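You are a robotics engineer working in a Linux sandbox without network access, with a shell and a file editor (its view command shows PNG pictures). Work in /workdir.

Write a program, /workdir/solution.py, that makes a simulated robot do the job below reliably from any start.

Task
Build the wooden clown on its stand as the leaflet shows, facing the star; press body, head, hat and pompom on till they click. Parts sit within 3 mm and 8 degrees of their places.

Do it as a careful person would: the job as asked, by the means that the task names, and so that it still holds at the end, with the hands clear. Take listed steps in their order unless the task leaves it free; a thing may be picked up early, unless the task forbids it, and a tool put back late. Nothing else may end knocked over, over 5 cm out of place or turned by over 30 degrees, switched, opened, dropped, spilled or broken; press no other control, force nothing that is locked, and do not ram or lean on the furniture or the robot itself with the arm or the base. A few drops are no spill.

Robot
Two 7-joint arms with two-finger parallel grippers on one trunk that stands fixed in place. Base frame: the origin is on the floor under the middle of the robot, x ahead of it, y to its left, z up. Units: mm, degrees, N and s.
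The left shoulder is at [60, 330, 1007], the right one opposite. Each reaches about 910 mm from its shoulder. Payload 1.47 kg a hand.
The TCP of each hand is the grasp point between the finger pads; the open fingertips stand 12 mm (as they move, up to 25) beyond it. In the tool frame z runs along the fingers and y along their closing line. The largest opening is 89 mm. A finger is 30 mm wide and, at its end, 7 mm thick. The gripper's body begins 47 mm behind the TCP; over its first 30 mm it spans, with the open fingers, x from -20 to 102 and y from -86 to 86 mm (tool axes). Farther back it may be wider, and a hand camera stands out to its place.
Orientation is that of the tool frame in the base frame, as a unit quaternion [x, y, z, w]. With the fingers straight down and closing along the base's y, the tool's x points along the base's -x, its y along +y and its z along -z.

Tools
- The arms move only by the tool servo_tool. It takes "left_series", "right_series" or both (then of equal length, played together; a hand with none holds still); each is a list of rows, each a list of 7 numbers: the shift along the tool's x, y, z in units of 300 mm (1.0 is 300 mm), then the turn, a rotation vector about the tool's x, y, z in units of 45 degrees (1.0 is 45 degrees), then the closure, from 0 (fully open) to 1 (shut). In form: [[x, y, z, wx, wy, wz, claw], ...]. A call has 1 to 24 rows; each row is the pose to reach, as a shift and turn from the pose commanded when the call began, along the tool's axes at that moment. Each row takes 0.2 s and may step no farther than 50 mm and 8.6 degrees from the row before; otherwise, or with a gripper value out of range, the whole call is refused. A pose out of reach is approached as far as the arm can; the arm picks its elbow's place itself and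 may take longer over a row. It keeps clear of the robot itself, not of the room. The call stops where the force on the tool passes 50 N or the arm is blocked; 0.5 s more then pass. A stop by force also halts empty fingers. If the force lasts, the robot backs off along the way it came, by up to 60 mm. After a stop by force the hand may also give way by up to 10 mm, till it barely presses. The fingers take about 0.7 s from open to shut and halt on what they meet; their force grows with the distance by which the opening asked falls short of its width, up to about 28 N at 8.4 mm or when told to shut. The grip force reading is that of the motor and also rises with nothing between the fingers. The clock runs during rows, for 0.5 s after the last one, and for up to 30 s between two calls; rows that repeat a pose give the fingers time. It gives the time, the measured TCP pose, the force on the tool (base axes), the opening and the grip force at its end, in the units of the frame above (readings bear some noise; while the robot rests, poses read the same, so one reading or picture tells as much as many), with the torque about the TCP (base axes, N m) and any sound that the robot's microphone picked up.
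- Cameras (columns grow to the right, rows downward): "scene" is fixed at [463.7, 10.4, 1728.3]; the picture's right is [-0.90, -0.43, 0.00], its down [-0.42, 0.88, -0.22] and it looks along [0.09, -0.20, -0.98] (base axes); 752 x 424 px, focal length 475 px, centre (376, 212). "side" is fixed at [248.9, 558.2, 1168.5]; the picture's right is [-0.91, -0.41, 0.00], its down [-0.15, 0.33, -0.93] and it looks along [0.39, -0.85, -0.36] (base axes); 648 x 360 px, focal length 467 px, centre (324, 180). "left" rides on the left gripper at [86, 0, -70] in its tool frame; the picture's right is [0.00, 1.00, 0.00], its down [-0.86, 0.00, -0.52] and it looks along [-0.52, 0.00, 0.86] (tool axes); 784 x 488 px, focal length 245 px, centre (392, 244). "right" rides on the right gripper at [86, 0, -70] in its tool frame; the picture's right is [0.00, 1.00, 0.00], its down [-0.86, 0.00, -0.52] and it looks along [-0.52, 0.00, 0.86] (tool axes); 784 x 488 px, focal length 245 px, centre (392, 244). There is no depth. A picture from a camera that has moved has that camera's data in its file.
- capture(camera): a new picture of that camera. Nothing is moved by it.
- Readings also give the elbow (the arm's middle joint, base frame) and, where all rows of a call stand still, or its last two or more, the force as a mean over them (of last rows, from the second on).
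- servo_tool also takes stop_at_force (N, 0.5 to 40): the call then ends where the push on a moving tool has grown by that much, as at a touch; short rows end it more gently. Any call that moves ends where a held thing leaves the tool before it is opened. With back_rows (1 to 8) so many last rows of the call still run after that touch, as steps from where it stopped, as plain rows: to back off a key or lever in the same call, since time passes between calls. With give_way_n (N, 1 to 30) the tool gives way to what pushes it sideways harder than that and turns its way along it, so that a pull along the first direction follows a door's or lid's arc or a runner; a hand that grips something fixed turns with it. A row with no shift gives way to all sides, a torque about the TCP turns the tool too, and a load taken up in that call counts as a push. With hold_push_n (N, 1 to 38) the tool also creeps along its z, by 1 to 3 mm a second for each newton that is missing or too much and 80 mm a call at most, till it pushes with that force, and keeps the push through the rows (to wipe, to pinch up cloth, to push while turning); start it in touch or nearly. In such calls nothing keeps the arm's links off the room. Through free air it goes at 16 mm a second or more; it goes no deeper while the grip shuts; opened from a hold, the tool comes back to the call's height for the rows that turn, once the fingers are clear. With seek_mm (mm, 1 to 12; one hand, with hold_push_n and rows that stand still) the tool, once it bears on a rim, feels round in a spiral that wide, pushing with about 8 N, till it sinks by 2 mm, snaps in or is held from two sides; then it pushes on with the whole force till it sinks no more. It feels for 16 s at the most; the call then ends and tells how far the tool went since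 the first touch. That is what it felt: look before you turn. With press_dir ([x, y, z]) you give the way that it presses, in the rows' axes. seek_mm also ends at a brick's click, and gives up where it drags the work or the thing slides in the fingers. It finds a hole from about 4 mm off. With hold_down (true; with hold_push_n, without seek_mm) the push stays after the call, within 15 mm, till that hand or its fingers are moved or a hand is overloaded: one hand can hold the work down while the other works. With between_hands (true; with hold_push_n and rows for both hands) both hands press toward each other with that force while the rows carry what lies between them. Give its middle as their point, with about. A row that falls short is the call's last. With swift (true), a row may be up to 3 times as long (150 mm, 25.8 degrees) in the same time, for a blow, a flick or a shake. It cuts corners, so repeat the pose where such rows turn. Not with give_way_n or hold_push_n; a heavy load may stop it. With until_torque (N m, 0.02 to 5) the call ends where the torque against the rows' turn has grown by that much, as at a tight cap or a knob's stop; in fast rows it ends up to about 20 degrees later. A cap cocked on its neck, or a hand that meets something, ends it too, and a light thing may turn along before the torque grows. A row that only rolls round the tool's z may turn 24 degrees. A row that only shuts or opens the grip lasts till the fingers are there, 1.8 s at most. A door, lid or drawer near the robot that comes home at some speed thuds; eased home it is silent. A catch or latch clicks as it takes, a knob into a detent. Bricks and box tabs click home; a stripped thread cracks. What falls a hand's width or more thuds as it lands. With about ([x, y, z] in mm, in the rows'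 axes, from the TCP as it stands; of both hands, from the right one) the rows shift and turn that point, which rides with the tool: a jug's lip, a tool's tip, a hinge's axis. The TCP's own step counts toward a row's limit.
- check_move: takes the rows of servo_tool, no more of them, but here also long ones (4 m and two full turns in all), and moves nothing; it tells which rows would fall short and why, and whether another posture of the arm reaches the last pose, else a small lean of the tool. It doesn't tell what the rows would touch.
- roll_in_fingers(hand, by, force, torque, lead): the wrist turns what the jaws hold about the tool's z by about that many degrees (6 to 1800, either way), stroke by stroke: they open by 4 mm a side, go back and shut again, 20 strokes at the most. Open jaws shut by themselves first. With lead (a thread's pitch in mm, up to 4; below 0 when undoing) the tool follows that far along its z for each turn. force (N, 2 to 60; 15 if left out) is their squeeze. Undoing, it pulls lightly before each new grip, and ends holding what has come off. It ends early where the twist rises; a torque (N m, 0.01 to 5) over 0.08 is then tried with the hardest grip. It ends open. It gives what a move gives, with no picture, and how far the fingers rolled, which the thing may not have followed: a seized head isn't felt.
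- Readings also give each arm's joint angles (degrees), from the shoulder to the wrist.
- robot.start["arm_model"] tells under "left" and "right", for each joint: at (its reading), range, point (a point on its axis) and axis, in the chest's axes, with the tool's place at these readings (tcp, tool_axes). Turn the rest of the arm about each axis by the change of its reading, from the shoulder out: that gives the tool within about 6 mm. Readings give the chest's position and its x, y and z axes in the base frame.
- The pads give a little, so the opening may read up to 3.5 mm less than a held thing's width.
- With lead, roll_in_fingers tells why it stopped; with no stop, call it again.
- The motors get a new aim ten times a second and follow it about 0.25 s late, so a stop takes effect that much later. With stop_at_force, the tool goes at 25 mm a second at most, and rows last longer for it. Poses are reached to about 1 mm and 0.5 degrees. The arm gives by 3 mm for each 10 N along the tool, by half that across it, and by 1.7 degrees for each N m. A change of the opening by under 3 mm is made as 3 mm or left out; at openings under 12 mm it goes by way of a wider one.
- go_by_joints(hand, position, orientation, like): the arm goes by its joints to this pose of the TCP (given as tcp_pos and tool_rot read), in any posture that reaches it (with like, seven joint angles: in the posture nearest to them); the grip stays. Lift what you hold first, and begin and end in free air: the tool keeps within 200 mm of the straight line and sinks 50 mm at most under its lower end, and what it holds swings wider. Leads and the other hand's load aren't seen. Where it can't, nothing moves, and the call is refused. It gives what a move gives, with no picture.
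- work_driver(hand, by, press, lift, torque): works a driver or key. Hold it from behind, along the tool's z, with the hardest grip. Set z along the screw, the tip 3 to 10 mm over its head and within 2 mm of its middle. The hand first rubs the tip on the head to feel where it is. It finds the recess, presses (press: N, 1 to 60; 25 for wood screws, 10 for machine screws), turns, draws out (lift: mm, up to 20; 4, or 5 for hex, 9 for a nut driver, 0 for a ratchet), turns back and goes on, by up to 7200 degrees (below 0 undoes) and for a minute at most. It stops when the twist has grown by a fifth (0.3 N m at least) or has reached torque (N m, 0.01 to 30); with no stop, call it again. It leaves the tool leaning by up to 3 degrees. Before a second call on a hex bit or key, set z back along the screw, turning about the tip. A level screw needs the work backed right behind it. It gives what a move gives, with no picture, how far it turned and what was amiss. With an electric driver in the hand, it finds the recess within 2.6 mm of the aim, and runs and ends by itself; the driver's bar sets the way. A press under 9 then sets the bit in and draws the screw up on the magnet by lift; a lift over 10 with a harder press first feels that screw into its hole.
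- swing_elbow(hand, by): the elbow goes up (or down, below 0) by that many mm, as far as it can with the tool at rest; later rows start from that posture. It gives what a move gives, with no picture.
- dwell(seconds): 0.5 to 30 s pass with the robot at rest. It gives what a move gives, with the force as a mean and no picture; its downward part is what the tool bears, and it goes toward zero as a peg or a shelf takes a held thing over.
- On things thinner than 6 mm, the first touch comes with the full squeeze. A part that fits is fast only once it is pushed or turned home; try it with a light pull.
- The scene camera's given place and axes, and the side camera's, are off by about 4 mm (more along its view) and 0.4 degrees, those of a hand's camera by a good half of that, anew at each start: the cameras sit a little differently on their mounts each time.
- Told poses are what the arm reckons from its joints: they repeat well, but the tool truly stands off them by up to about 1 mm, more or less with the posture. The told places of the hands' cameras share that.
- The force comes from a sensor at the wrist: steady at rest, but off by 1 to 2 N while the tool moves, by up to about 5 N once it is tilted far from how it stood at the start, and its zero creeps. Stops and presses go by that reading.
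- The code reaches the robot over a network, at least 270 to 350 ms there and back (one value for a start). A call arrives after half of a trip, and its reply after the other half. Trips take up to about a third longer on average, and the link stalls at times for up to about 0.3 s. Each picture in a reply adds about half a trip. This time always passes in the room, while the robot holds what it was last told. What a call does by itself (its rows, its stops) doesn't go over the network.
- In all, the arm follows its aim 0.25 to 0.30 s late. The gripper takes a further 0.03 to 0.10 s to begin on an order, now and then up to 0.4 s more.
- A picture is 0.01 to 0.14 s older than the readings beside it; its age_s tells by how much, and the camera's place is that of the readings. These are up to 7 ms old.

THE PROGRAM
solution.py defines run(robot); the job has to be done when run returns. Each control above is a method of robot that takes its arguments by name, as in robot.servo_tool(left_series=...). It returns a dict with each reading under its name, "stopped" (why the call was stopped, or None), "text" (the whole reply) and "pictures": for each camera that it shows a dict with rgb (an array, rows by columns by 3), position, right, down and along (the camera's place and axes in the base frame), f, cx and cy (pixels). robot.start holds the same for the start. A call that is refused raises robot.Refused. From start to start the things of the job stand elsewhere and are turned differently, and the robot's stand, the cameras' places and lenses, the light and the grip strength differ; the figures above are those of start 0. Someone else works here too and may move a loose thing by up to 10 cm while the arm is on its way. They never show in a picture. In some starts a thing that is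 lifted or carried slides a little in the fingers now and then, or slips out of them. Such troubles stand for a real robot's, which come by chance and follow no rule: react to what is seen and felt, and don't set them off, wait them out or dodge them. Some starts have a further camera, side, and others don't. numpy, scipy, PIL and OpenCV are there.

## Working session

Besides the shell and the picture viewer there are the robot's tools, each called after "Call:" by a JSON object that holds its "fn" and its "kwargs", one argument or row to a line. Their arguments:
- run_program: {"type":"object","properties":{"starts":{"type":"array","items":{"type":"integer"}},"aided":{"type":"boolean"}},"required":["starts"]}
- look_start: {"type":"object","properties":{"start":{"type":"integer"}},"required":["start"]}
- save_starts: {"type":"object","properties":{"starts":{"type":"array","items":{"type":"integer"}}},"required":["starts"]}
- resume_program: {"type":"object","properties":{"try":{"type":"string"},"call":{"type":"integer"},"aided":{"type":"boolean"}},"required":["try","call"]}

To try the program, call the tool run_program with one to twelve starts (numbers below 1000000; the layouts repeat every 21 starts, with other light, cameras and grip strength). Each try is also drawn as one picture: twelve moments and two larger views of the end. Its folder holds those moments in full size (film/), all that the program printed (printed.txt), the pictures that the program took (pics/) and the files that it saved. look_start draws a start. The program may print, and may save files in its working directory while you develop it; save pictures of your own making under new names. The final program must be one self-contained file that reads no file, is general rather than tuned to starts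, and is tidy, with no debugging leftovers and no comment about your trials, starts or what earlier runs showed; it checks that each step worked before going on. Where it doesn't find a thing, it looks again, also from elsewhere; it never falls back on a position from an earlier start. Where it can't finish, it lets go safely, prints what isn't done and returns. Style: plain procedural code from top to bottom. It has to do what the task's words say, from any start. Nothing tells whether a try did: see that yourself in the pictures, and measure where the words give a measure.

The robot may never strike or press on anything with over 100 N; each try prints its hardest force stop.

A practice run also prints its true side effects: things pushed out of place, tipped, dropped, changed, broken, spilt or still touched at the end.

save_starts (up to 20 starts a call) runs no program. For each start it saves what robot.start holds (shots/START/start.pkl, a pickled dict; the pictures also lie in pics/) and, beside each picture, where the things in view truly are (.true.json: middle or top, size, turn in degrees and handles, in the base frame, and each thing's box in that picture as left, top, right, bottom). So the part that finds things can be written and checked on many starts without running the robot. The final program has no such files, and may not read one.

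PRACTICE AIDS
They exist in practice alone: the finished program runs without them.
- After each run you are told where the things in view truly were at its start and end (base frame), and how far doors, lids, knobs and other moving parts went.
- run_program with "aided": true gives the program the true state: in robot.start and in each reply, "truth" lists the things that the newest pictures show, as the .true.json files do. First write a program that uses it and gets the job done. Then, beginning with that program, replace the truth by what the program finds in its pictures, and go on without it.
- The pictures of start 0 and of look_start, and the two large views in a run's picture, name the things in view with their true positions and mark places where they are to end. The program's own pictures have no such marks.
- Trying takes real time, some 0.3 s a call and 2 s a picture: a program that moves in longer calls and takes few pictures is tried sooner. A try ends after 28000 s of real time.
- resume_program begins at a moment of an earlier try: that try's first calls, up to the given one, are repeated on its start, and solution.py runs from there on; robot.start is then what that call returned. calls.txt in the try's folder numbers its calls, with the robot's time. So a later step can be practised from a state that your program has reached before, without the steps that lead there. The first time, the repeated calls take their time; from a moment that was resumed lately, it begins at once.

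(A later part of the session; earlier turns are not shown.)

```bash
cd /workdir && cat src/f_plan.py
```

```text
# ---------------------------------------------------------------- planning grips

TIP_SPOTS = ((0, 5.2), (0, 3.8), (11.2, 3.5), (-11.2, 3.5))    # on the pad: off its middle, and back from its tip
DEEP_SPOTS = ((0, 12), (0, 6), (8, 7), (-8, 7))
PINCHES = dict(     # where the pads meet a part, its width there, their closing line, an axis it may turn about, a cost
    shoe=[((0, 0, 6.5), 20.8, 0, None, 0), ((0, -9.4, 5.2), 23.0, 0, None, 0), ((0, -18.8, 5.2), 23.0, 0, None, 0.5),
          ((0, -10, 5.2), 40.9, 1, None, 2.5)],
    frill=[((0, 0, 6.5), 25.8, 0, None, 0)],
    bead=[((0, 0, 12), 25.6, 0, None, 0)],
    body=[((0, 0, 18), 58.4, 0, None, 0), ((0, 0, 18), 37.6, 1, None, 0)],
    arm=[((3, 0, 8), 15.0, 1, 0, 1.5), ((18, 0, 8), 14.2, 1, 0, 0), ((28, 0, 8), 13.6, 1, 0, 0),
         ((19.1, 0, 8), 53.8, 0, None, 1.5)],
    ruff=[((0, 0, 6.5), 53.0, 0, None, 0)],
    head=[((0, 0, 20), 46.4, 0, 2, 0)],
    hair=[((0, 0, 6.5), 44.0, 0, None, 0)],
    hat=[((0, 0, 6.5), 29.0, 0, None, 0)],
    pompom=[((0, 0, 6.5), 17.0, 0, None, 0)],
    balloon=[((0, 0, 101), 26.7, 0, None, 0), ((0, 0, 64), 4.9, 0, None, 0), ((0, 0, 45), 4.9, 0, None, 0)])
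PLAY = 8.0             # by so much the fingers open wider than a part, at least
BACK_OFF = 45.0        # from so far back along the fingers a hand comes in
HOVER = 14.0           # so high over its peg a part is lined up
LIFT = 35.0            # so high a part is raised before it is carried off
REGRIP_COST = 7.0


def grips_for(part):
    """Ways to hold a part: the tool's poses in the part's frame, the widths held, and a cost for slight holds."""
    kind, up = part['kind'], part['pose'][2, :3]
    spots = np.array(DEEP_SPOTS if kind in ('bead', 'body', 'head', 'balloon') else TIP_SPOTS, float)
    pitches = np.arange(0, 181 if kind in ROUND else 360, 15.0)
    found = []
    for middle, width, closing, axis, toll in PINCHES[kind]:
        lines = np.eye(3)[[closing]]
        if axis is not None:
            level = unit(np.cross(np.eye(3)[axis], up + 1e-3))
            lines = from_vector(np.arange(0, 180, 15.0)[:, None] * np.eye(3)[axis]) @ level
        down = np.eye(3)[2 if axis is None else axis] * -1
        axes = np.stack([np.cross(lines, down), lines, np.tile(down, (len(lines), 1))], -1)
        axes = (axes[:, None, None] @ turn('YZ', pitches[:, None], np.array([0, 180]))).reshape(-1, 3, 3)
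        held = frame(np.c_[-spots[:, 0], 0 * spots[:, 0], spots[:, 1] - fingertip(width)])
        tools = (frame(middle, axes[:, None]) @ held).reshape(-1, 4, 4)
        slight = np.tile(4 / np.minimum(15 - np.abs(spots[:, 0]), spots[:, 1]), len(axes))
        if kind == 'arm':
            pin = apply(invert(tools), MODELS[kind]['marks'])
            slight += 2 * ((np.abs(pin[..., 0]) < 17) & (pin[..., 2] < fingertip(width) + 2)).mean(1)
        fits = hand_gap(tools, width + 4, MODELS[kind]['points'][::2], 2) > 0.8
        found.append((tools[fits], np.full(fits.sum(), width), slight[fits] + toll))
    return [np.concatenate(column) for column in zip(*found)]


def odd_grips(part, count=1000):
    """Like grips_for, for a part that is hard to get at: any way from above in which the pads squeeze it squarely."""
    model = MODELS[part['kind']]
    points = model['points'][thin_out(model['points'], 2 + model['radius'] / 20)]
    tilts, lying = RNG.uniform(0, 75, count), apply(part['pose'], points)
    rolls = RNG.choice([0, 180], count) + RNG.uniform(-90, 90, count) * np.minimum(1, 12 / (tilts + 1))
    axes = aim(RNG.uniform(-90, 90, count), tilts, rolls)
    tips = lying[RNG.integers(len(points), size=(2, count))].mean(0)
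    tips += (axes @ RNG.uniform((-14, 0, 0), (14, 0, 12), (count, 3))[..., None])[..., 0]
    tips[:, 2] = np.maximum(tips[:, 2], lying[:, 2].min() + 2 + np.abs(axes[:, 2, :2]) @ (15.5, 22))
    tips, axes = apply(invert(part['pose']), tips), part['pose'][:3, :3].T @ axes
    local = apply(invert(frame(tips, axes)), points)
    margins = np.minimum(15 - np.abs(local[..., 0]), -local[..., 2])
    across = np.where((margins > 0) & (local[..., 2] > -38), local[..., 1], np.nan)
    across[:, 0] = np.where(np.isnan(across).all(1), 0, across[:, 0])
    sides = np.nanmin(across, 1), np.nanmax(across, 1)
    touching = [np.abs(across - side[:, None]) < 0.7 for side in sides]
    first, second = ((local * touch[..., None]).sum(1) / touch.sum(1)[:, None] for touch in touching)
    margins = np.minimum(*[np.where(touch, margins, 0).max(1) for touch in touching])
    widths = np.ceil((sides[1] - sides[0]) / 2) * 2
    skews = angle_between(second - first, (0, 1, 0))
    good = (margins > 3) & (skews < 22) & (widths > 3) & (widths < 70)
    tips, axes, widths = (tips + axes[:, :, 1] * (sides[0] + sides[1])[:, None] / 2)[good], axes[good], widths[good]
    tools = backed(frame(tips, axes), fingertip(widths)[:, None])
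    fits = np.zeros(len(tools), bool)
    for width in np.unique(widths):
        fits[widths == width] = hand_gap(tools[widths == width], width + 4, points, 2) > 0.8
    slight = 2 + (4 / np.maximum(margins, 1) + skews / 10)[good] + length(tips - model['middle']) / 15
    return tools[fits], widths[fits], slight[fits]


def flip(kind):
    """Turns a two-sided ring over, in its own frame."""
    return frame(2 * MODELS[kind]['middle'][2] * UP, turn('X', 180))


def alike_poses(kind, pose):
    """All the poses in which a part fills the same place."""
    if kind not in ROUND:
        return pose[None]
    up = pose[2, :3]
    spins = frame(rotation=turn('Z', np.arange(0, 360, 15.0) + (heading(up) + 90 if abs(up[2]) < 0.9 else 0)))
    return pose @ (np.r_[spins, spins @ flip(kind)] if kind in TWO_SIDED and up[2] < 0.7 else spins)


def rate(hand, tools, widths, obstacles, rise, alone=False):
    """What it costs a hand to hold something at each tool pose, to back off and to rise; and its postures."""
    costs, postures = np.full(len(tools), np.inf), np.zeros((len(tools), 7))
    wrists = backed(tools, 250)[:, :3, 3]
    near = np.flatnonzero((length(wrists - ARMS[hand]['pivots'][1]) < 740) & (room_gap(wrists) > 55))
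    smear = np.concatenate([obstacles - drop * UP for drop in np.linspace(0, rise, int(rise / 5) + 2)])
    smear = np.concatenate([obstacles, smear[thin_out(smear, 3)]])
    smear = smear[smear[:, 2] > ROOM['top']]
    for width in np.unique(widths[near]):
        live = near[widths[near] == width]
        for opening in (width, width + PLAY):
            corners = np.concatenate([piece['corners'] for piece in hand_pieces(opening)])
            live = live[room_gap(apply(tools[live], corners[:16])).min(1) > 1]
            live = live[room_gap(apply(tools[live], corners[16:])).min(1) > 3]
        if not len(live):
            continue
        joints, reached = inverse(hand, tools[live])
        live, joints = live[reached], joints[reached]
        gaps = np.full(len(live), 12.0)
        for opening in (width + PLAY, width):
            gaps = np.minimum(gaps, hand_gap(tools[live], opening, smear, 12))
            live, joints, gaps = live[gaps > 1], joints[gaps > 1], gaps[gaps > 1]
        if not len(live):
            continue
        fine = hand_gap(backed(tools[live], BACK_OFF / 2), width + PLAY, obstacles, 12) > 1
        effort, room = 0, 60
        for poses in (tools[live], backed(tools[live], BACK_OFF), shifted(tools[live], rise * UP)):
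            moved, reached = inverse(hand, poses, joints, 9)
            fine &= reached & (np.abs(moved - joints).max(1) < 40)
            effort = np.maximum(effort, strain(moved))
            room = np.minimum(room, arm_gaps(hand, moved, obstacles, None if alone else ARMS[OTHER[hand]]['parked']))
        sight = angle_between(tools[live, :3, :3] @ (-1, 0, 1), -UP)
        cost = (4 * effort + 3 * np.maximum(0, 1 - gaps / 8) ** 2 + 3 * np.maximum(0, 1 - room / 40) ** 2
                + 0.5 * (sight / 45) ** 2)
        costs[live], postures[live] = np.where(fine & (room > 8), cost, np.inf), joints
    return costs, postures


def rate_places(hand, places, grips, widths, obstacles, rise):
    """For rows of alike part poses and some grips: the least costs, with their part poses and postures."""
    tools = places[:, None] @ grips[None, :, None]
    costs, postures = rate(hand, tools.reshape(-1, 4, 4), np.broadcast_to(widths[:, None], tools.shape[:3]).ravel(),
                           obstacles, rise)
    costs = costs.reshape(tools.shape[:3])
    row, grip, best = np.arange(len(places))[:, None], np.arange(len(grips)), costs.argmin(2)
    return costs.min(2), places[row, best], postures.reshape(costs.shape + (7,))[row, grip, best]


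def holder_of(part):
    return next((hand for hand in HANDS if ARMS[hand]['load'] is part), None)


def obstacles_besides(part):
    return np.concatenate([points_of([thing for thing in standing_things() if thing is not part]), ROOM['clutter']])


def rate_seats(hand, part, seats, grips, widths):
    """Like rate_places, for the best of some seats.  A ring may be let go higher up its peg, at a cost."""
    kind, obstacles, entry = part['kind'], obstacles_besides(part), STEPS[part['kind']]['entry']
    costs, places, postures = np.full(len(grips), np.inf), np.zeros((len(grips), 4, 4)), np.zeros((len(grips), 7))
    highest = 22 if kind == 'shoe' else (entry - 7) * (kind in LOOSE)
    for drop in [drop for drop in (0, 6, 13, 22, 33) if drop <= highest]:
        toll = np.sqrt(drop / 4) * (1 if kind in ROUND else 2.5)
        open_ = np.flatnonzero(costs > toll + 1)
        rows = np.concatenate([alike_poses(kind, shifted(seat, drop * UP)) for seat in seats])[None]
        cost, place, posture = (column[0] for column in
                                rate_places(hand, rows, grips[open_], widths[open_], obstacles, entry - drop + HOVER))
        better = cost + toll < costs[open_]
        chosen = open_[better]
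        costs[chosen], places[chosen], postures[chosen] = cost[better] + toll, place[better], posture[better]
    return costs, places, postures


def free_spots(part, count):
    """Roomy spots on the table, within easy reach."""
    spots = np.mgrid[ROOM['front'] + 65:730:12, ROOM['wall'] + 110:170:12].reshape(2, -1).T
    taken = obstacles_besides(part)
    room = length(spots[:, None] - taken[thin_out(taken * [1, 1, 0], 6), :2]).min(1) - MODELS[part['kind']]['radius']
    worth = np.where(room > 8, np.minimum(room, 50) - length(spots - (600, -90)) / 12, -np.inf)
    found = []
    while len(found) < count and np.isfinite(worth.max()):
        found.append(np.r_[spots[worth.argmax()], 0])
        worth[length(spots - found[-1][:2]) < 90] = -np.inf
    return found


def resting_places(part):
    """Rows of alike poses in which a part may be set down, and what each costs."""
    kind = part['kind']
    rests, others = [np.eye(3)] * (kind not in ('arm', 'balloon')), MODELS[kind]['rests']
    while len(others) and len(rests) < 4:
        close = angle_between(others[:, None, 2], others[:, 2]) < 25
        common = close.sum(1).argmax()
        if all(angle_between(others[common, 2], rest[2]) > 40 for rest in rests) and not (
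                kind in ROUND and any(abs(others[common, 2, 2] - rest[2, 2]) < 0.3 for rest in rests)):
            rests.append(others[common])
        others = others[~close[common]]
    rows, costs = [], []
    for spot in free_spots(part, 3):
        for rest in rests:
            flat = abs(rest[2, 2]) > 0.95
            for yaw in [0] if flat and kind in ROUND else range(0, 360, 30):
                rows.append(alike_poses(kind, set_on_table(kind, turn('Z', yaw) @ rest, spot)))
                costs.append(0.0 if flat else 2.0)
    widest = max(map(len, rows), default=1)
    return np.array([np.resize(row, (widest, 4, 4)) for row in rows]).reshape(-1, widest, 4, 4), np.array(costs)


def rate_meetings(grips, widths):
    """For each pair of grips what it costs that both hands hold the part at once."""
    gaps = np.full((len(grips), len(grips)), -1.0)
    apart = angle_between(grips[:, None, :3, 2], grips[:, :3, 2])
    for width in np.unique(widths):
        for i in np.flatnonzero(widths == width):
            others = np.flatnonzero(apart[i] > 80)
            points = hand_points(width + PLAY)
            points = apply(grips[i], points[(points[:, 2] > -12) | (np.arange(len(points)) % 4 == 0)])
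            for other in np.unique(widths[others]):
                same = others[widths[others] == other]
                gaps[i, same] = hand_gap(grips[same], other + PLAY, points, 10)
    gaps = np.minimum(gaps, gaps.T)
    return np.where(gaps > 2.5, 4 * np.maximum(0, 1 - gaps / 9) ** 2 + ((apart - 150) / 60) ** 2, np.inf)


def first_holds(part, rounds=12):
    """Grips, their widths, their costs as later grips, and for each hand their rating as the first grip."""
    grips, widths, slight = grips_for(part)
    hand = holder_of(part)
    if hand:
        grips, widths = np.r_[[invert(ARMS[hand]['grip'])], grips], np.r_[ARMS[hand]['width'], widths]
        costs = np.r_[0, np.full(len(slight), np.inf)]
        return grips, widths, np.r_[np.inf, slight], {hand: [costs], OTHER[hand]: [costs + np.inf]}
    obstacles, plain = obstacles_besides(part), len(grips)
    picks = rate_picks(part, alike_poses(part['kind'], part['pose']), grips, widths, slight, obstacles)
    if min(picks[hand][0].min() for hand in HANDS) > 6:
        odd = [np.concatenate(column) for column in zip(*[odd_grips(part) for _ in range(rounds)])]
        more = rate_picks(part, part['pose'][None], *odd, obstacles)
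        grips, widths, slight = map(np.concatenate, zip((grips, widths, slight), odd))
        picks = {hand: list(map(np.concatenate, zip(picks[hand], more[hand]))) for hand in HANDS}
    slight[plain:] = np.inf
    return grips, widths, slight, picks


def pick_cost(part):
    return min(rating[0].min() for rating in first_holds(part)[3].values())


def rate_picks(part, poses, grips, widths, slight, obstacles):
    """For each hand, how well some grips lift a part from where it lies.  After misses, chance has a say."""
    picks = {}
    for hand in HANDS:
        costs, places, postures = (column[0] for column in rate_places(hand, poses[None], grips, widths, obstacles, LIFT))
        picks[hand] = [costs + slight + part.get('misses', 0) * RNG.random(len(grips)), places, postures]
    return picks


def plan_moves(part, seats, shun_hold=False):
    """The cheapest way that takes a part to a seat, by way of other grips if need be, up to where it is let go.

    A move names an action ('pick', 'pass', 'set down' or 'mount'), the hand, the grip with its
    width and, except for passing, the part's pose and the arm's posture.  There are no moves if
    there is no way.  A hold that is shunned is changed before the part is mounted.
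    """
    grips, widths, slight, picks = first_holds(part)
    index = np.flatnonzero(np.isfinite(np.minimum(*[picks[hand][0] for hand in HANDS])))
    if not len(index):
        return []
    for regrip in (False, True):
        if regrip:
            spare = RNG.permutation(np.flatnonzero(np.isfinite(slight)))[:900]
            ranks = [picks[hand][0] for hand in HANDS] + [np.full(len(grips), np.inf) for hand in HANDS]
            for hand, rank in zip(HANDS, ranks[2:]):
                rank[spare] = rate_seats(hand, part, seats, grips[spare], widths[spare])[0] + slight[spare]
            best = [np.argsort(rank + 1.5 * RNG.random(len(rank)))[:min(50, np.isfinite(rank).sum())] for rank in ranks]
            index = np.unique(np.concatenate(best + [spare[:50]]))
        mounts = {hand: rate_seats(hand, part, seats, grips[index], widths[index]) for hand in HANDS}
        if shun_hold:
            mounts[holder_of(part)][0][0] = np.inf
        ways = {hand: mounts[hand][0][None] for hand in HANDS}
        if regrip:
            places, tolls = resting_places(part)
            rests = {hand: rate_places(hand, places, grips[index], widths[index], obstacles_besides(part), LIFT)
                     for hand in HANDS}
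            meetings = rate_meetings(grips[index], widths[index])
            for _ in range(3):
                onward = {hand: ways[hand].min(0) + slight[index] + REGRIP_COST for hand in HANDS}
                from_rest = tolls + np.minimum(*[(rests[hand][0] + onward[hand]).min(1) for hand in HANDS])
                ways = {hand: np.r_[mounts[hand][0][None], meetings.T + onward[OTHER[hand]][:, None],
                                    rests[hand][0] + from_rest[:, None]] for hand in HANDS}
        totals = np.array([picks[hand][0][index] + ways[hand].min(0) for hand in HANDS])
        if totals.min() < REGRIP_COST + 3 * (not holder_of(part)):
            break
    if not np.isfinite(totals.min()):
        return []
    hand, i = HANDS[totals.min(1).argmin()], totals.min(0).argmin()
    log('plan', part['kind'], hand, 'total %.1f' % totals.min(), 'first %.1f' % picks[hand][0][index[i]], 'grips', len(grips), len(index))  # DEV
    moves = [] if holder_of(part) else [move_of('pick', hand, grips, widths, picks[hand], index[i])]
    while 0 < ways[hand][:, i].argmin() <= len(index):
        hand, i = OTHER[hand], ways[hand][:, i].argmin() - 1
        moves.append(dict(action='pass', hand=hand, grip=grips[index[i]], width=widths[index[i]]))
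    row = ways[hand][:, i].argmin() - 1 - len(index)
    action, rated = ('mount', mounts[hand]) if row < 0 else ('set down', [column[row] for column in rests[hand]])
    return moves + [move_of(action, hand, grips[index], widths[index], rated, i)]


def move_of(action, hand, grips, widths, rated, i):
    return dict(action=action, hand=hand, grip=grips[i], width=widths[i], place=rated[1][i], posture=rated[2][i])


def plan_shove(part, stroke=45.0, count=300):
    """The best push with the shut fingertips that takes a hemmed-in part to where it can be gripped."""
    model, start, middle = MODELS[part['kind']], part['pose'], centre_of(part)
    obstacles, own, choices = obstacles_besides(part), points_of([part]), []
    near = obstacles[(length(obstacles - middle) < model['radius'] + stroke + 20)]
    for way in turn('Z', np.arange(0, 360, 30.0))[:, :, 0]:
        path = shifted(start, np.linspace(0, stroke, 8)[:, None] * way)
        gaps = distance_to(model['core'], apply(invert(path), near)).min(1, initial=20)
        end = own + stroke * way
        if gaps.min() < min(gaps[0], 2) - 1 or edge_gap(end).min() < 8 or end[:, 0].min() < ROOM['front'] + 45:
            continue
        axes = aim(RNG.uniform(0, 360, count), RNG.uniform(0, 60, count), RNG.uniform(0, 360, count))
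        axes = axes[axes[:, :, 2] @ way > -0.3]
        behind = RNG.uniform(8, 25, (len(axes), 1))
        tools = backed(frame(middle - way * (behind + ((middle - own) @ way).max()), axes), fingertip(0))
        tips = apply(tools, np.concatenate([piece['corners'] for piece in hand_pieces(0)[:2]]))
        tools = shifted(tools, (own[:, 2].min() + 2.5 - tips[..., 2].min(1))[:, None] * UP)
        strokes, shut, rated = (stroke + behind - 8) * way, np.zeros(len(tools)), []
        for hand in HANDS:
            costs, postures = rate(hand, tools, shut, np.r_[obstacles, own], 0)
            for share in (0.3, 0.65, 1):
                live = np.isfinite(costs)
                costs[live] += rate(hand, shifted(tools, share * strokes)[live], shut[live], obstacles, 0)[0] / 3
            costs += 3 * (1 - np.abs(way @ axes[:, :, :2]).max(1)) + 2 * RNG.random(len(costs))
            i = costs.argmin()
            rated.append(dict(action='shove', cost=costs[i], hand=hand, tool=tools[i], posture=postures[i], stroke=strokes[i]))
        move = min(rated, key=lambda move: move['cost'])
        if np.isfinite(move['cost']):
            part['pose'] = path[-1]
            move['cost'] += 2 * min(12, pick_cost(part))
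            part['pose'] = start
            choices.append(move)
            log('shove', heading(way).round(), move['hand'], 'cost %.1f' % move['cost'])  # DEV
    if not choices:
        raise Setback('no hand gets at the %s' % part['kind'])
    return min(choices, key=lambda move: move['cost'])


def plan_touch(part, grips, widths, slight, goal):
    """The best of some grips for taking a placed part where it is, and moving it a little to a goal."""
    lying, obstacles = alike_poses(part['kind'], part['pose'])[None], obstacles_besides(part)
    change, choices = goal @ invert(part['pose']), []
    for hand in HANDS:
        rated = [column[0] for column in rate_places(hand, lying, grips, widths, obstacles, 0)]
        costs = rated[0] + slight + part.get('misses', 0) * RNG.random(len(grips))
        live = np.flatnonzero(np.isfinite(costs))
        costs[live] += rate(hand, change @ rated[1][live] @ grips[live], widths[live], obstacles, 0)[0]
        choices.append((costs.min(), move_of('pick', hand, grips, widths, rated, costs.argmin())))
    cost, move = min(choices, key=lambda choice: choice[0])
    log('plan touch', part['kind'], move['hand'], 'cost %.1f' % cost, 'tilt %.0f' % angle_between((move['place'] @ move['grip'])[:3, 2], -UP))  # DEV
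    if not np.isfinite(cost):
        raise Setback('no hand gets at the %s in its place' % part['kind'])
    return move


def pressing_grips(kind):
    """Grips of the peg on top of a part in which the lowest edges of the fingertips bear on the part."""
    height, width = CLICKING[kind]
    azimuths, tilts, rolls = np.array(np.meshgrid(np.arange(0, 1 if kind in ROUND else 360, 15.0),
                                                  np.arange(10, 51, 10.0), (0.0, 180.0))).reshape(3, -1)
    corners = np.c_[np.where(rolls == 0, -14, 14), 0 * rolls, 0 * rolls + fingertip(width)]
    grips = frame((height + 1.2) * UP, aim(azimuths, tilts, rolls)) @ frame(-corners)
    return grips, np.full(len(grips), width), tilts / 15
```

```bash
cd /workdir && cat src/d_arms.py
```

```text
# ---------------------------------------------------------------- arms

JOINT_LOW = np.array([-165, -105, -165, 30, -165, -75, -168.0])
JOINT_HIGH = np.array([165, 108, 165, 170, 165, 140, 168.0])
LINK_RADII = np.array([65, 65, 68, 62, 62, 58, 52, 46, 42, 48, 56, 54, 56, 48, 46.0])
RAISES = ((40, 0, 0), (90, 0, 0), (0, 0, 60), (40, 50, 0), (150, 30, 0), (90, 90, 0), (30, 0, 130))   # up, in, back
EMPTY = 1.5            # fingers that shut further than this hold nothing


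class Setback(Exception):
    """A step did not work as planned and has to be planned anew."""


class NoWay(Setback):
    """An arm was not moved, as no free way was found for it."""


def take_readings(reply):
    for hand in HANDS:
        ARMS[hand].update(
            pose=frame(reply[hand + '_tcp_pos'], Rotation.from_quat(reply[hand + '_tool_rot']).as_matrix()),
            joints=np.array(reply[hand + '_joint angles']), opening=reply[hand + '_width'],
            force=np.array(reply[hand + '_force']))
    LINK['time'] = reply['time']  # DEV
    heard = reply.get('text', '').partition('heard:')[2].partition('\n')[0]
    if heard: log('HEARD', heard)  # DEV
    LINK['clicks'] = LINK.get('clicks', 0) + ('snap' in heard or 'click' in heard)
    return reply


def load_arms(start):
    chest = np.array(start['chest position'])
    for hand in HANDS:
        model = start['arm_model'][hand]
        axes = unit(np.array(model['axis'], float))
        tool = Rotation.from_matrix(np.array(model['tool_axes']).T).as_matrix()
        ARMS[hand] = dict(zero=np.array(model['at']), axes=axes, pivots=np.array(model['point']) + chest,
                          skews=np.array([np.cross(np.eye(3), axis) for axis in axes]),
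                          tool=frame(np.array(model['tcp']) + chest, tool),
                          claw=0.0, mount=np.eye(4), load=None, trail=[], barred=[])
    take_readings(start)


def forward(hand, joints):
    """Tool poses for rows of joint angles, with a point on each joint's axis and that axis."""
    arm = ARMS[hand]
    angles = np.radians(np.atleast_2d(joints) - arm['zero'])[..., None, None]
    rotation, shift = np.tile(np.eye(3), (len(angles), 1, 1)), 0
    pivots, axes = [], []
    for i, skew in enumerate(arm['skews']):
        pivots.append(rotation @ arm['pivots'][i] + shift)
        axes.append(rotation @ arm['axes'][i])
        rotation = rotation @ (np.eye(3) + np.sin(angles[:, i]) * skew + (1 - np.cos(angles[:, i])) * (skew @ skew))
        shift = pivots[-1] - rotation @ arm['pivots'][i]
    return frame(shift, rotation) @ arm['tool'], np.stack(pivots, 1), np.stack(axes, 1)


def inverse(hand, poses, seed=None, rounds=30):
    """Joint angles for tool poses, and which are reached.  The elbow is kept upright and off the wall."""
    poses = poses.reshape(-1, 4, 4)
    joints = np.tile([0.0, 30, 0, 80, 0, 45, 0], (len(poses), 1))
    if seed is None:
        side = 1 if hand == 'right' else -1
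        joints[:, 0] = side * heading(poses[:, :3, 3] - 200 * poses[:, :3, 2] - ARMS[hand]['pivots'][0])
        rest = np.swapaxes(forward(hand, joints)[0][:, :3, :3], 1, 2) @ poses[:, :3, :3]
        roll = np.arctan2(rest[:, 1, 0] - rest[:, 0, 1], rest[:, 0, 0] + rest[:, 1, 1])
        joints[:, 6] = np.clip(side * np.degrees(roll), -165, 165)
    else:
        joints[:] = seed
    for step in range(rounds):
        now, pivots, axes = forward(hand, joints)
        error = np.c_[(poses[:, :3, 3] - now[:, :3, 3]) / 250,
                      np.radians(to_vector(poses[:, :3, :3] @ np.swapaxes(now[:, :3, :3], 1, 2)))]
        columns = np.concatenate([np.cross(axes, now[:, None, :3, 3] - pivots) / 250, axes], 2)
        jacobian = np.swapaxes(columns, 1, 2)
        early = step < rounds - 6
        pull = -np.radians(joints) * [0, 0, 0.3, 0, 0.09, 0, 0] * (early and seed is None)
        if early and hand == 'right':
            forearm = pivots[:, 3] + 40 * axes[:, 4] - 72 * axes[:, 3]
            inward = np.cross(axes[:, :3], forearm[:, None] - pivots[:, :3])[..., 1]
            pull[:, :3] += inward * np.maximum(0, ROOM['wall'] + 135 - forearm[:, 1:2]) / 50000
        damped = jacobian @ columns + np.eye(6) * (0.01 if early else 1e-4)
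        change = columns @ np.linalg.solve(damped, error[..., None] - jacobian @ pull[..., None])
        change = np.degrees(change[..., 0] + pull)
        change *= np.minimum(1, 20 / (np.abs(change).max(1, keepdims=True) + 1e-9))
        joints = np.clip(joints + change, JOINT_LOW, JOINT_HIGH)
    now = forward(hand, joints)[0]
    return joints, (length(poses[:, :3, 3] - now[:, :3, 3]) < 1) & (np.abs(poses - now)[:, :3, :3].max((1, 2)) < 0.006)


def strain(joints):
    """Grows from nothing as postures near a joint's limit or a straight arm."""
    slack = np.minimum(joints - JOINT_LOW, JOINT_HIGH - joints)
    return (np.maximum(0, 1 - slack / 20) ** 2).sum(-1)


def link_balls(hand, joints):
    """Tool poses, and the centres of balls (with LINK_RADII) that cover the arm."""
    poses, pivots, axes = forward(hand, joints)
    side = 1 if hand == 'left' else -1
    shoulder, elbow, wrist = pivots[:, 1], pivots[:, 3], pivots[:, 4]
    upper, fore, elbow_out, wrist_out = (side * axes[:, i] * sign for i, sign in ((2, -1), (4, -1), (3, 1), (5, 1)))
    flange, knuckle = (poses[:, :3, 3] - back * poses[:, :3, 2] for back in (150, 250))
    return poses, np.stack([
        shoulder + 130 * upper, shoulder + 215 * upper, elbow - 20 * elbow_out, elbow + 72 * elbow_out,
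        wrist - 310 * fore + 55 * elbow_out, wrist - 245 * fore + 20 * elbow_out, wrist - 180 * fore,
        wrist - 120 * fore + 55 * wrist_out, wrist - 60 * fore + 80 * wrist_out, wrist + 70 * wrist_out,
        wrist - 15 * wrist_out, (wrist + knuckle) / 2, knuckle, (knuckle + flange) / 2, flange], 1)


def edge_gap(points, lean=0.0):
    """How far points are from the side wall and from the foot of the leaflets, or from their leaning face."""
    ahead = np.interp(points[..., 1], *ROOM['leaflet']) - points[..., 0]
    return np.minimum(points[..., 1] - ROOM['wall'], 0.96 * ahead + lean * (points[..., 2] - ROOM['top']))


def room_gap(points):
    """How far points are from the table top, the side wall and the leaflets."""
    return np.minimum(points[..., 2] - ROOM['top'], edge_gap(points, 0.28))


def trunk_gap(points):
    """How far points are from the robot's trunk, which lies between, behind and below the shoulders."""
    mirrored = np.stack([points[..., 0], np.abs(points[..., 1]), points[..., 2]], -1)
    return length(np.maximum(mirrored - ARMS['left']['pivots'][1], 0)) - 75


def hand_points(opening):
    opening = round(opening)
    if ('skin', opening) not in MODELS:
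        pieces = hand_pieces(opening)
        MODELS['skin', opening] = np.concatenate([surface(pieces[:6], 4)[0], surface(pieces[6:], 9)[0]]
                                                 + [piece['corners'] for piece in pieces])
    return MODELS['skin', opening]


def hand_gap(poses, opening, points, most=60.0, webbed=False):
    """How far a hand at each of these poses stays from some points, up to most.

    A webbed hand also fills the space through which its fingers shut.
    """
    gaps, pieces = np.full(len(poses), float(most)), hand_pieces(opening)
    pieces = pieces[:10:2] + pieces[10:]
    if webbed:
        pieces.append(block((DARK,), (-15, 15, 0, 1 + opening / 2, -47), (-15, 15, 0, 1 + opening / 2, fingertip(18))))
    if not len(poses):
        return gaps
    spots = poses[:, :3, 3]
    points = points[((points > spots.min(0) - 180 - most) & (points < spots.max(0) + 180 + most)).all(1)]
    for start in range(0, len(poses) if len(points) else 0, 64):
        back = invert(poses[start:start + 64]).astype(np.float32)
        x, y, z = np.swapaxes(back[:, :3, :3] @ points.T.astype(np.float32) + back[:, :3, 3:], 0, 1)
        y = np.abs(y)
        near = (z < 26 + most) & (z > -160 - most) & (y < opening / 2 + 48 + most) & (np.abs(x - 30) < 88 + most)
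        near &= (z < -45 + most) | ((np.abs(x) < 19 + most) & (y < opening / 2 + 42 + most))
        owner = start + np.nonzero(near)[0]
        np.minimum.at(gaps, owner, distance_to(pieces, np.c_[x[near], y[near], z[near]]))
    return gaps


def points_of(things, spacing=None):
    points = np.concatenate([apply(thing['pose'], MODELS[thing['kind']]['points']) for thing in things]
                            + [np.zeros((0, 3))])
    return points if spacing is None else points[thin_out(points, spacing)]


def known_things(*but):
    return [thing for thing in THINGS if not thing.get('lost') and all(thing is not other for other in but)]


def standing_things():
    return [thing for thing in known_things() if all(thing is not ARMS[hand]['load'] for hand in HANDS)]


def arm_gaps(hand, joints, obstacles, other_joints=None):
    """How far an arm's links, short of the hand, stay from the room, the trunk, some points and the other arm."""
    poses, balls = link_balls(hand, joints)
    gaps = np.minimum((room_gap(balls) - LINK_RADII).min(1), (trunk_gap(balls) - LINK_RADII)[:, 2:].min(1))
    high = obstacles[obstacles[:, 2] > balls[..., 2].min() - 120]
    if len(high):
        nearest = KDTree(high[thin_out(high, 12)]).query(balls[:, 6:], distance_upper_bound=130)[0]
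        gaps = np.minimum(gaps, (nearest - LINK_RADII[6:]).min(1))
    if other_joints is not None:
        other_poses, others = link_balls(OTHER[hand], other_joints)
        apart = length(balls[:, :, None] - others[:, None]) - LINK_RADII[:, None] - LINK_RADII
        gaps = np.minimum(gaps, apart.min((1, 2)))
        for tools, links in ((poses, others), (other_poses, balls)):
            for back, radius in ((0, 35), (70, 60)):
                apart = length(backed(tools, back)[:, None, :3, 3] - links) - LINK_RADII - radius
                gaps = np.minimum(gaps, apart[:, :-2].min(1))
    return gaps


def free_gaps(hand, joints, obstacles, other_joints=None):
    """How far an arm, its hand and its load stay from everything, the other arm included."""
    arm, other = ARMS[hand], ARMS[OTHER[hand]]
    other_joints = other['joints'] if other_joints is None else other_joints
    other_pose, other_balls = link_balls(OTHER[hand], other_joints)
    beside = [obstacles, apply(other_pose[0], hand_points(other['opening']))]
    if other['load'] is not None:
        beside.append(apply(other_pose[0] @ other['grip'], MODELS[other['load']['kind']]['points'][::4]))
    beside = np.concatenate(beside)
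    poses = forward(hand, joints)[0]
    corners = np.concatenate([piece['corners'] for piece in hand_pieces(arm['opening'])])
    gaps = np.minimum(arm_gaps(hand, joints, beside, other_joints), hand_gap(poses, arm['opening'], beside, 40, True))
    if arm['load'] is not None:
        model = MODELS[arm['load']['kind']]
        corners = np.concatenate([corners, apply(arm['grip'], model['hull'][thin_out(model['hull'], 8)])])
        for i, local in enumerate(apply(invert(poses @ arm['grip']), beside)):
            near = local[length(local - model['middle']) < model['radius'] + 30]
            gaps[i] = distance_to(model['core'], near).min(initial=gaps[i])
    corners = apply(poses, corners)
    gaps = np.minimum(gaps, (length(corners[:, :, None] - other_balls[0]) - LINK_RADII).min((1, 2)))
    return np.minimum(gaps, room_gap(corners).min(1))


def all_obstacles():
    return np.concatenate([points_of(standing_things(), 6), ROOM['clutter']])


def leg_is_free(hand, start, end, obstacles):
    """Whether the straight way between two postures keeps clear, with the hand ahead and a load over the table."""
    arm = ARMS[hand]
    way = np.linspace(start, end, int(np.abs(end - start).max() / 3) + 3)
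    ahead = forward(hand, way)[0][:, 0, 3]
    if ahead.min() < min(320 if arm['load'] is None else ROOM['front'] + 30, ahead[0], ahead[-1]) - 15:
        return False
    if any(np.abs(way - barred).max(1).min() < min(8, np.abs(start - barred).max()) for barred in arm['barred'][-4:]):
        return False
    ends = free_gaps(hand, way[[0, -1]], obstacles)
    needed = np.min([np.minimum(20, ends[i] - 2 + 0.4 * np.abs(way - way[i]).max(1)) for i in (0, -1)], 0)
    coarse = np.arange(len(way)) % 4 == 2
    return all((free_gaps(hand, way[some], obstacles) >= needed[some]).all() for some in (coarse, ~coarse) if some.any())


def way_out(hand, joints):
    """The end of a short, straight way that takes a hand from a tight spot to where it may safely swing about."""
    obstacles, steps = all_obstacles(), np.arange(8, 73, 8)
    gap = free_gaps(hand, joints[None], obstacles)[0]
    if gap > 17:
        return joints
    pose = forward(hand, joints)[0][0]
    back, inward = -pose[:3, 2], unit((ARMS[hand]['pivots'][0] - pose[:3, 3]) * [1, 1, 0])
    ways = unit(np.r_[[back, UP, back + UP, inward, inward + UP], back + RNG.normal(0, 0.5, (7, 3))])
    postures, reached = inverse(hand, shifted(pose, ways[:, None] * steps[:, None]), joints, 9)
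    gaps = np.where(reached, free_gaps(hand, postures, obstacles), -np.inf).reshape(len(ways), -1)
    worth = np.minimum(gaps, 22) - steps / 16 - np.arange(len(ways))[:, None] / 6
    worth[np.minimum.accumulate(gaps, 1) < min(gap - 1, 8)] = -np.inf
    return postures[worth.argmax()] if worth.max() > gap else joints


def get_clear(hand):
    arm = ARMS[hand]
    posture = way_out(hand, arm['joints'])
    if posture is not arm['joints']:
        glide(hand, forward(hand, posture)[0], 12)


def waypoints(hand, ends, obstacles, count):
    """Free postures for a way between two ends: raised from them, passed lately, and at random towards parking."""
    arm = ARMS[hand]
    poses = forward(hand, ends)[0]
    back = unit(arm['pivots'][0] - poses[:, :3, 3]) * [1, 1, 0]
    raised = [shifted(backed(poses, retreat), rise * UP + draw * back) for rise, draw, retreat in RAISES]
    raised, reached = inverse(hand, np.array(raised), np.tile(ends, (len(RAISES), 1)), 14)
    enough = np.tile(np.minimum(20, free_gaps(hand, ends, obstacles)), len(RAISES))
    raised = raised[reached & (free_gaps(hand, raised, obstacles) >= enough)]
    strays = ends[0] + RNG.random((count, 1)) * (ends[1] - ends[0])
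    strays += RNG.random((count, 1)) * (arm['parked'] - strays) * [1, 1, 1, 1, 0.5, 0.5, 0]
    strays += RNG.normal(0, 1, (count, 7)) * [10, 10, 8, 10, 20, 20, 20]
    others = np.clip([*arm['trail'][-8:], arm['parked'], *strays], JOINT_LOW + 3, JOINT_HIGH - 3)
    others = others[(forward(hand, others)[0][:, 0, 3] > 330) & (free_gaps(hand, others, obstacles) > 25)]
    return np.concatenate([raised, others])


def route(hand, goal, patience):
    """Postures that lead the arm freely to a goal: the shortest way by waypoints, whose legs are checked as needed."""
    ends, obstacles = np.array([ARMS[hand]['joints'], goal]), all_obstacles()
    if leg_is_free(hand, *ends, obstacles):
        return [goal]
    nodes = np.concatenate([ends, waypoints(hand, ends, obstacles, min(patience, 200))])
    costs = length((nodes[:, None] - nodes) * [1, 1, 0.7, 1, 0.4, 0.5, 0.3])
    costs += costs ** 2 / 150 + 15
    if ARMS[hand]['load'] is not None:       # a load is best carried low, and not over the table's far side
        spots = forward(hand, nodes)[0][:, :3, 3]
        risks = np.maximum(0, spots[:, 2] - ROOM['top'] - 100) / 10 + np.maximum(0, spots[:, 0] - 690) / 3
        costs += risks + risks[:, None]
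    costs[0, 1] = costs[1, 0] = np.inf
    proven = np.zeros(costs.shape, bool)
    for _ in range(patience):
        onward = dijkstra(costs, indices=1, return_predecessors=True)[1]
        if onward[0] < 0:
            break
        way = [0]
        while way[-1] != 1:
            way.append(onward[way[-1]])
        for a, b in sorted(zip(way, way[1:]), key=lambda leg: min(leg)):
            proven[a, b] = proven[b, a] = proven[a, b] or leg_is_free(hand, nodes[a], nodes[b], obstacles)
            if not proven[a, b]:
                costs[[a, b]] += 6 * ~proven[[a, b]]
                costs[a, b] = np.inf
                costs = np.maximum(costs, costs.T)
                break
        else:
            log('route', hand, 'by', way, 'of', len(nodes), 'tries', _)  # DEV
            return list(nodes[way[1:]])
    raise NoWay('no free way for the %s arm' % hand)


def hop_size(hand, start, end, most):
    """The share of a leg that go_by_joints can take at once, with the tool near its straight line."""
    hops = np.ceil(np.abs(end - start).max() / most + 1e-6)
    while hops < 10:
        spots = forward(hand, np.linspace(start, start + (end - start) / hops, 12))[0][:, :3, 3]
        if (length(spots - np.linspace(spots[0], spots[-1], 12)).max() < 110
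                and spots[:, 2].min() > spots[[0, -1], 2].min() - 25):
            break
        hops += 1
    return 1 / hops


def travel(hand, goal, patience=400):
    """Takes an arm to a posture through free air: by its joints, but straight out of and into tight spots."""
    arm, most, end = ARMS[hand], 100.0, goal
    if np.abs(arm['joints'] - end).max() < 5:
        return glide(hand, forward(hand, end)[0], 12)
    get_clear(hand)
    goal = way_out(hand, end)
    way = route(hand, goal, patience)
    arm['trail'] += [arm['joints'], *way[:-1]]
    for _ in range(60):
        share = hop_size(hand, arm['joints'], way[0], most)
        hop = share * (way[0] - arm['joints'])
        posture = arm['joints'] + hop
        pose = forward(hand, posture)[0][0]
        try:
            reply = take_readings(LINK['robot'].go_by_joints(
                hand=hand, position=pose[:3, 3].tolist(), like=posture.tolist(),
                orientation=Rotation.from_matrix(pose[:3, :3]).as_quat().tolist()))
            most = min(100.0, 1.3 * most)
        except LINK['robot'].Refused as refusal:
            log('refused', hand, arm['joints'], posture, 'other', ARMS[OTHER[hand]]['joints'], refusal)  # DEV
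            if np.abs(hop).max() > 15:
                most = 0.6 * np.abs(hop).max()
                continue
            reply = glide(hand, [pose], stop_at_force=10)
        log('hop', hand, pose[:3, 3], 'q', posture.round(), 'dq', (arm['joints'] - posture).round(), reply['stopped'])  # DEV
        carry_loads(reply)
        if reply['stopped'] or length(arm['pose'][:3, 3] - pose[:3, 3]) > 15:
            log('STOPPED', remarks(reply), arm['pose'][:3, 3], pose[:3, 3])  # DEV
            arm['barred'].append(posture)
            raise Setback('the %s arm was stopped on its way' % hand)
        if np.abs(arm['joints'] - posture).max() > 40:
            way = route(hand, goal, patience)
        elif share == 1:
            way = way[1:]
            if not way and goal is not end:
                return glide(hand, forward(hand, end)[0], 12)
            if not way:
                return carry_loads(take_readings(LINK['robot'].dwell(seconds=0.5)))
    raise Setback('the %s arm does not arrive' % hand)


def carry_loads(reply):
    """Moves what the hands hold along with them, and notices when it is gone."""
    if 'left the tool' in (reply['stopped'] or ''):
        take_readings(LINK['robot'].dwell(seconds=2))
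    for hand in HANDS:
        arm = ARMS[hand]
        part = arm['load']
        if part is not None:
            part['pose'] = arm['pose'] @ arm['grip']
            if arm['opening'] < EMPTY:
                arm['load'] = None
                part.update(lost='seat' not in part, fallen=True, looked=False)
                raise Setback('the %s slipped out of the %s hand' % (part['kind'], hand))


def glide(hand, goals, stride=25.0, rest=0, **options):
    """Moves the tool along straight lines through some poses, by at most stride mm a row."""
    arm = ARMS[hand]
    here, way = arm['pose'], []
    for goal in goals:
        shift, swing = goal[:3, 3] - here[:3, 3], to_vector(goal[:3, :3] @ here[:3, :3].T)
        count = int(max(1, np.ceil(length(shift) / stride), np.ceil(length(swing) / 5)))
        shares = np.arange(1, count + 1)[:, None] / count
        way += list(frame(here[:3, 3] + shares * shift, from_vector(shares * swing) @ here[:3, :3]))
        here = goal
    way += [here] * rest
    here = arm['pose']
    while way:
        steps = invert(here) @ np.array(way[:24])
        rows = np.c_[steps[:, :3, 3] / 300, to_vector(steps[:, :3, :3]) / 45, np.full(len(steps), arm['claw'])]
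        reply = take_readings(LINK['robot'].servo_tool(**{hand + '_series': rows.tolist()}, **options))
        here, way = way[:24][-1], way[24:]
        log('glide', hand, arm['pose'][:3, 3], 'err', arm['pose'][:3, 3] - here[:3, 3], 'F', arm['force'], 'w', arm['opening'], (reply['stopped'] or '')[:90])  # DEV
        carry_loads(reply)
        if reply['stopped']:
            break
    return reply


def set_opening(hand, opening):
    """Moves the fingers and waits for them; an opening of nothing grips with full force."""
    ARMS[hand]['claw'] = float(np.clip(1 - opening / FULL_OPENING, 0, 1))
    return glide(hand, [ARMS[hand]['pose']], rest=2)


def snapshot(hand):
    """A picture from a hand's camera, with the places of both hands in it."""
    arm = ARMS[hand]
    shot = LINK['robot'].capture(camera=hand)
    picture = picture_from(shot['pictures'][hand])
    arm['pose'] = picture['told'] @ invert(CAMERA_MOUNT)
    carry_loads(shot)
    picture.update(hand=hand, pose=picture['told'] @ arm['mount'],
                   hands=[(hand_pieces(ARMS[h]['opening'])[:10 if h == hand else None], ARMS[h]['pose']) for h in HANDS])
    if 'table' in arm:
        develop(picture, arm['table'])
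    keep(picture, shot)  # DEV
    return picture


def picture_from(shot):
    axes = Rotation.from_matrix(np.array([shot['right'], shot['down'], shot['along']]).T).as_matrix()
    pose = frame(shot['position'], axes)
    return dict(raw=shot['rgb'], told=pose, pose=pose, f=shot['f'], centre=np.array([shot['cx'], shot['cy']], float),
                hand=None, hands=[])
```

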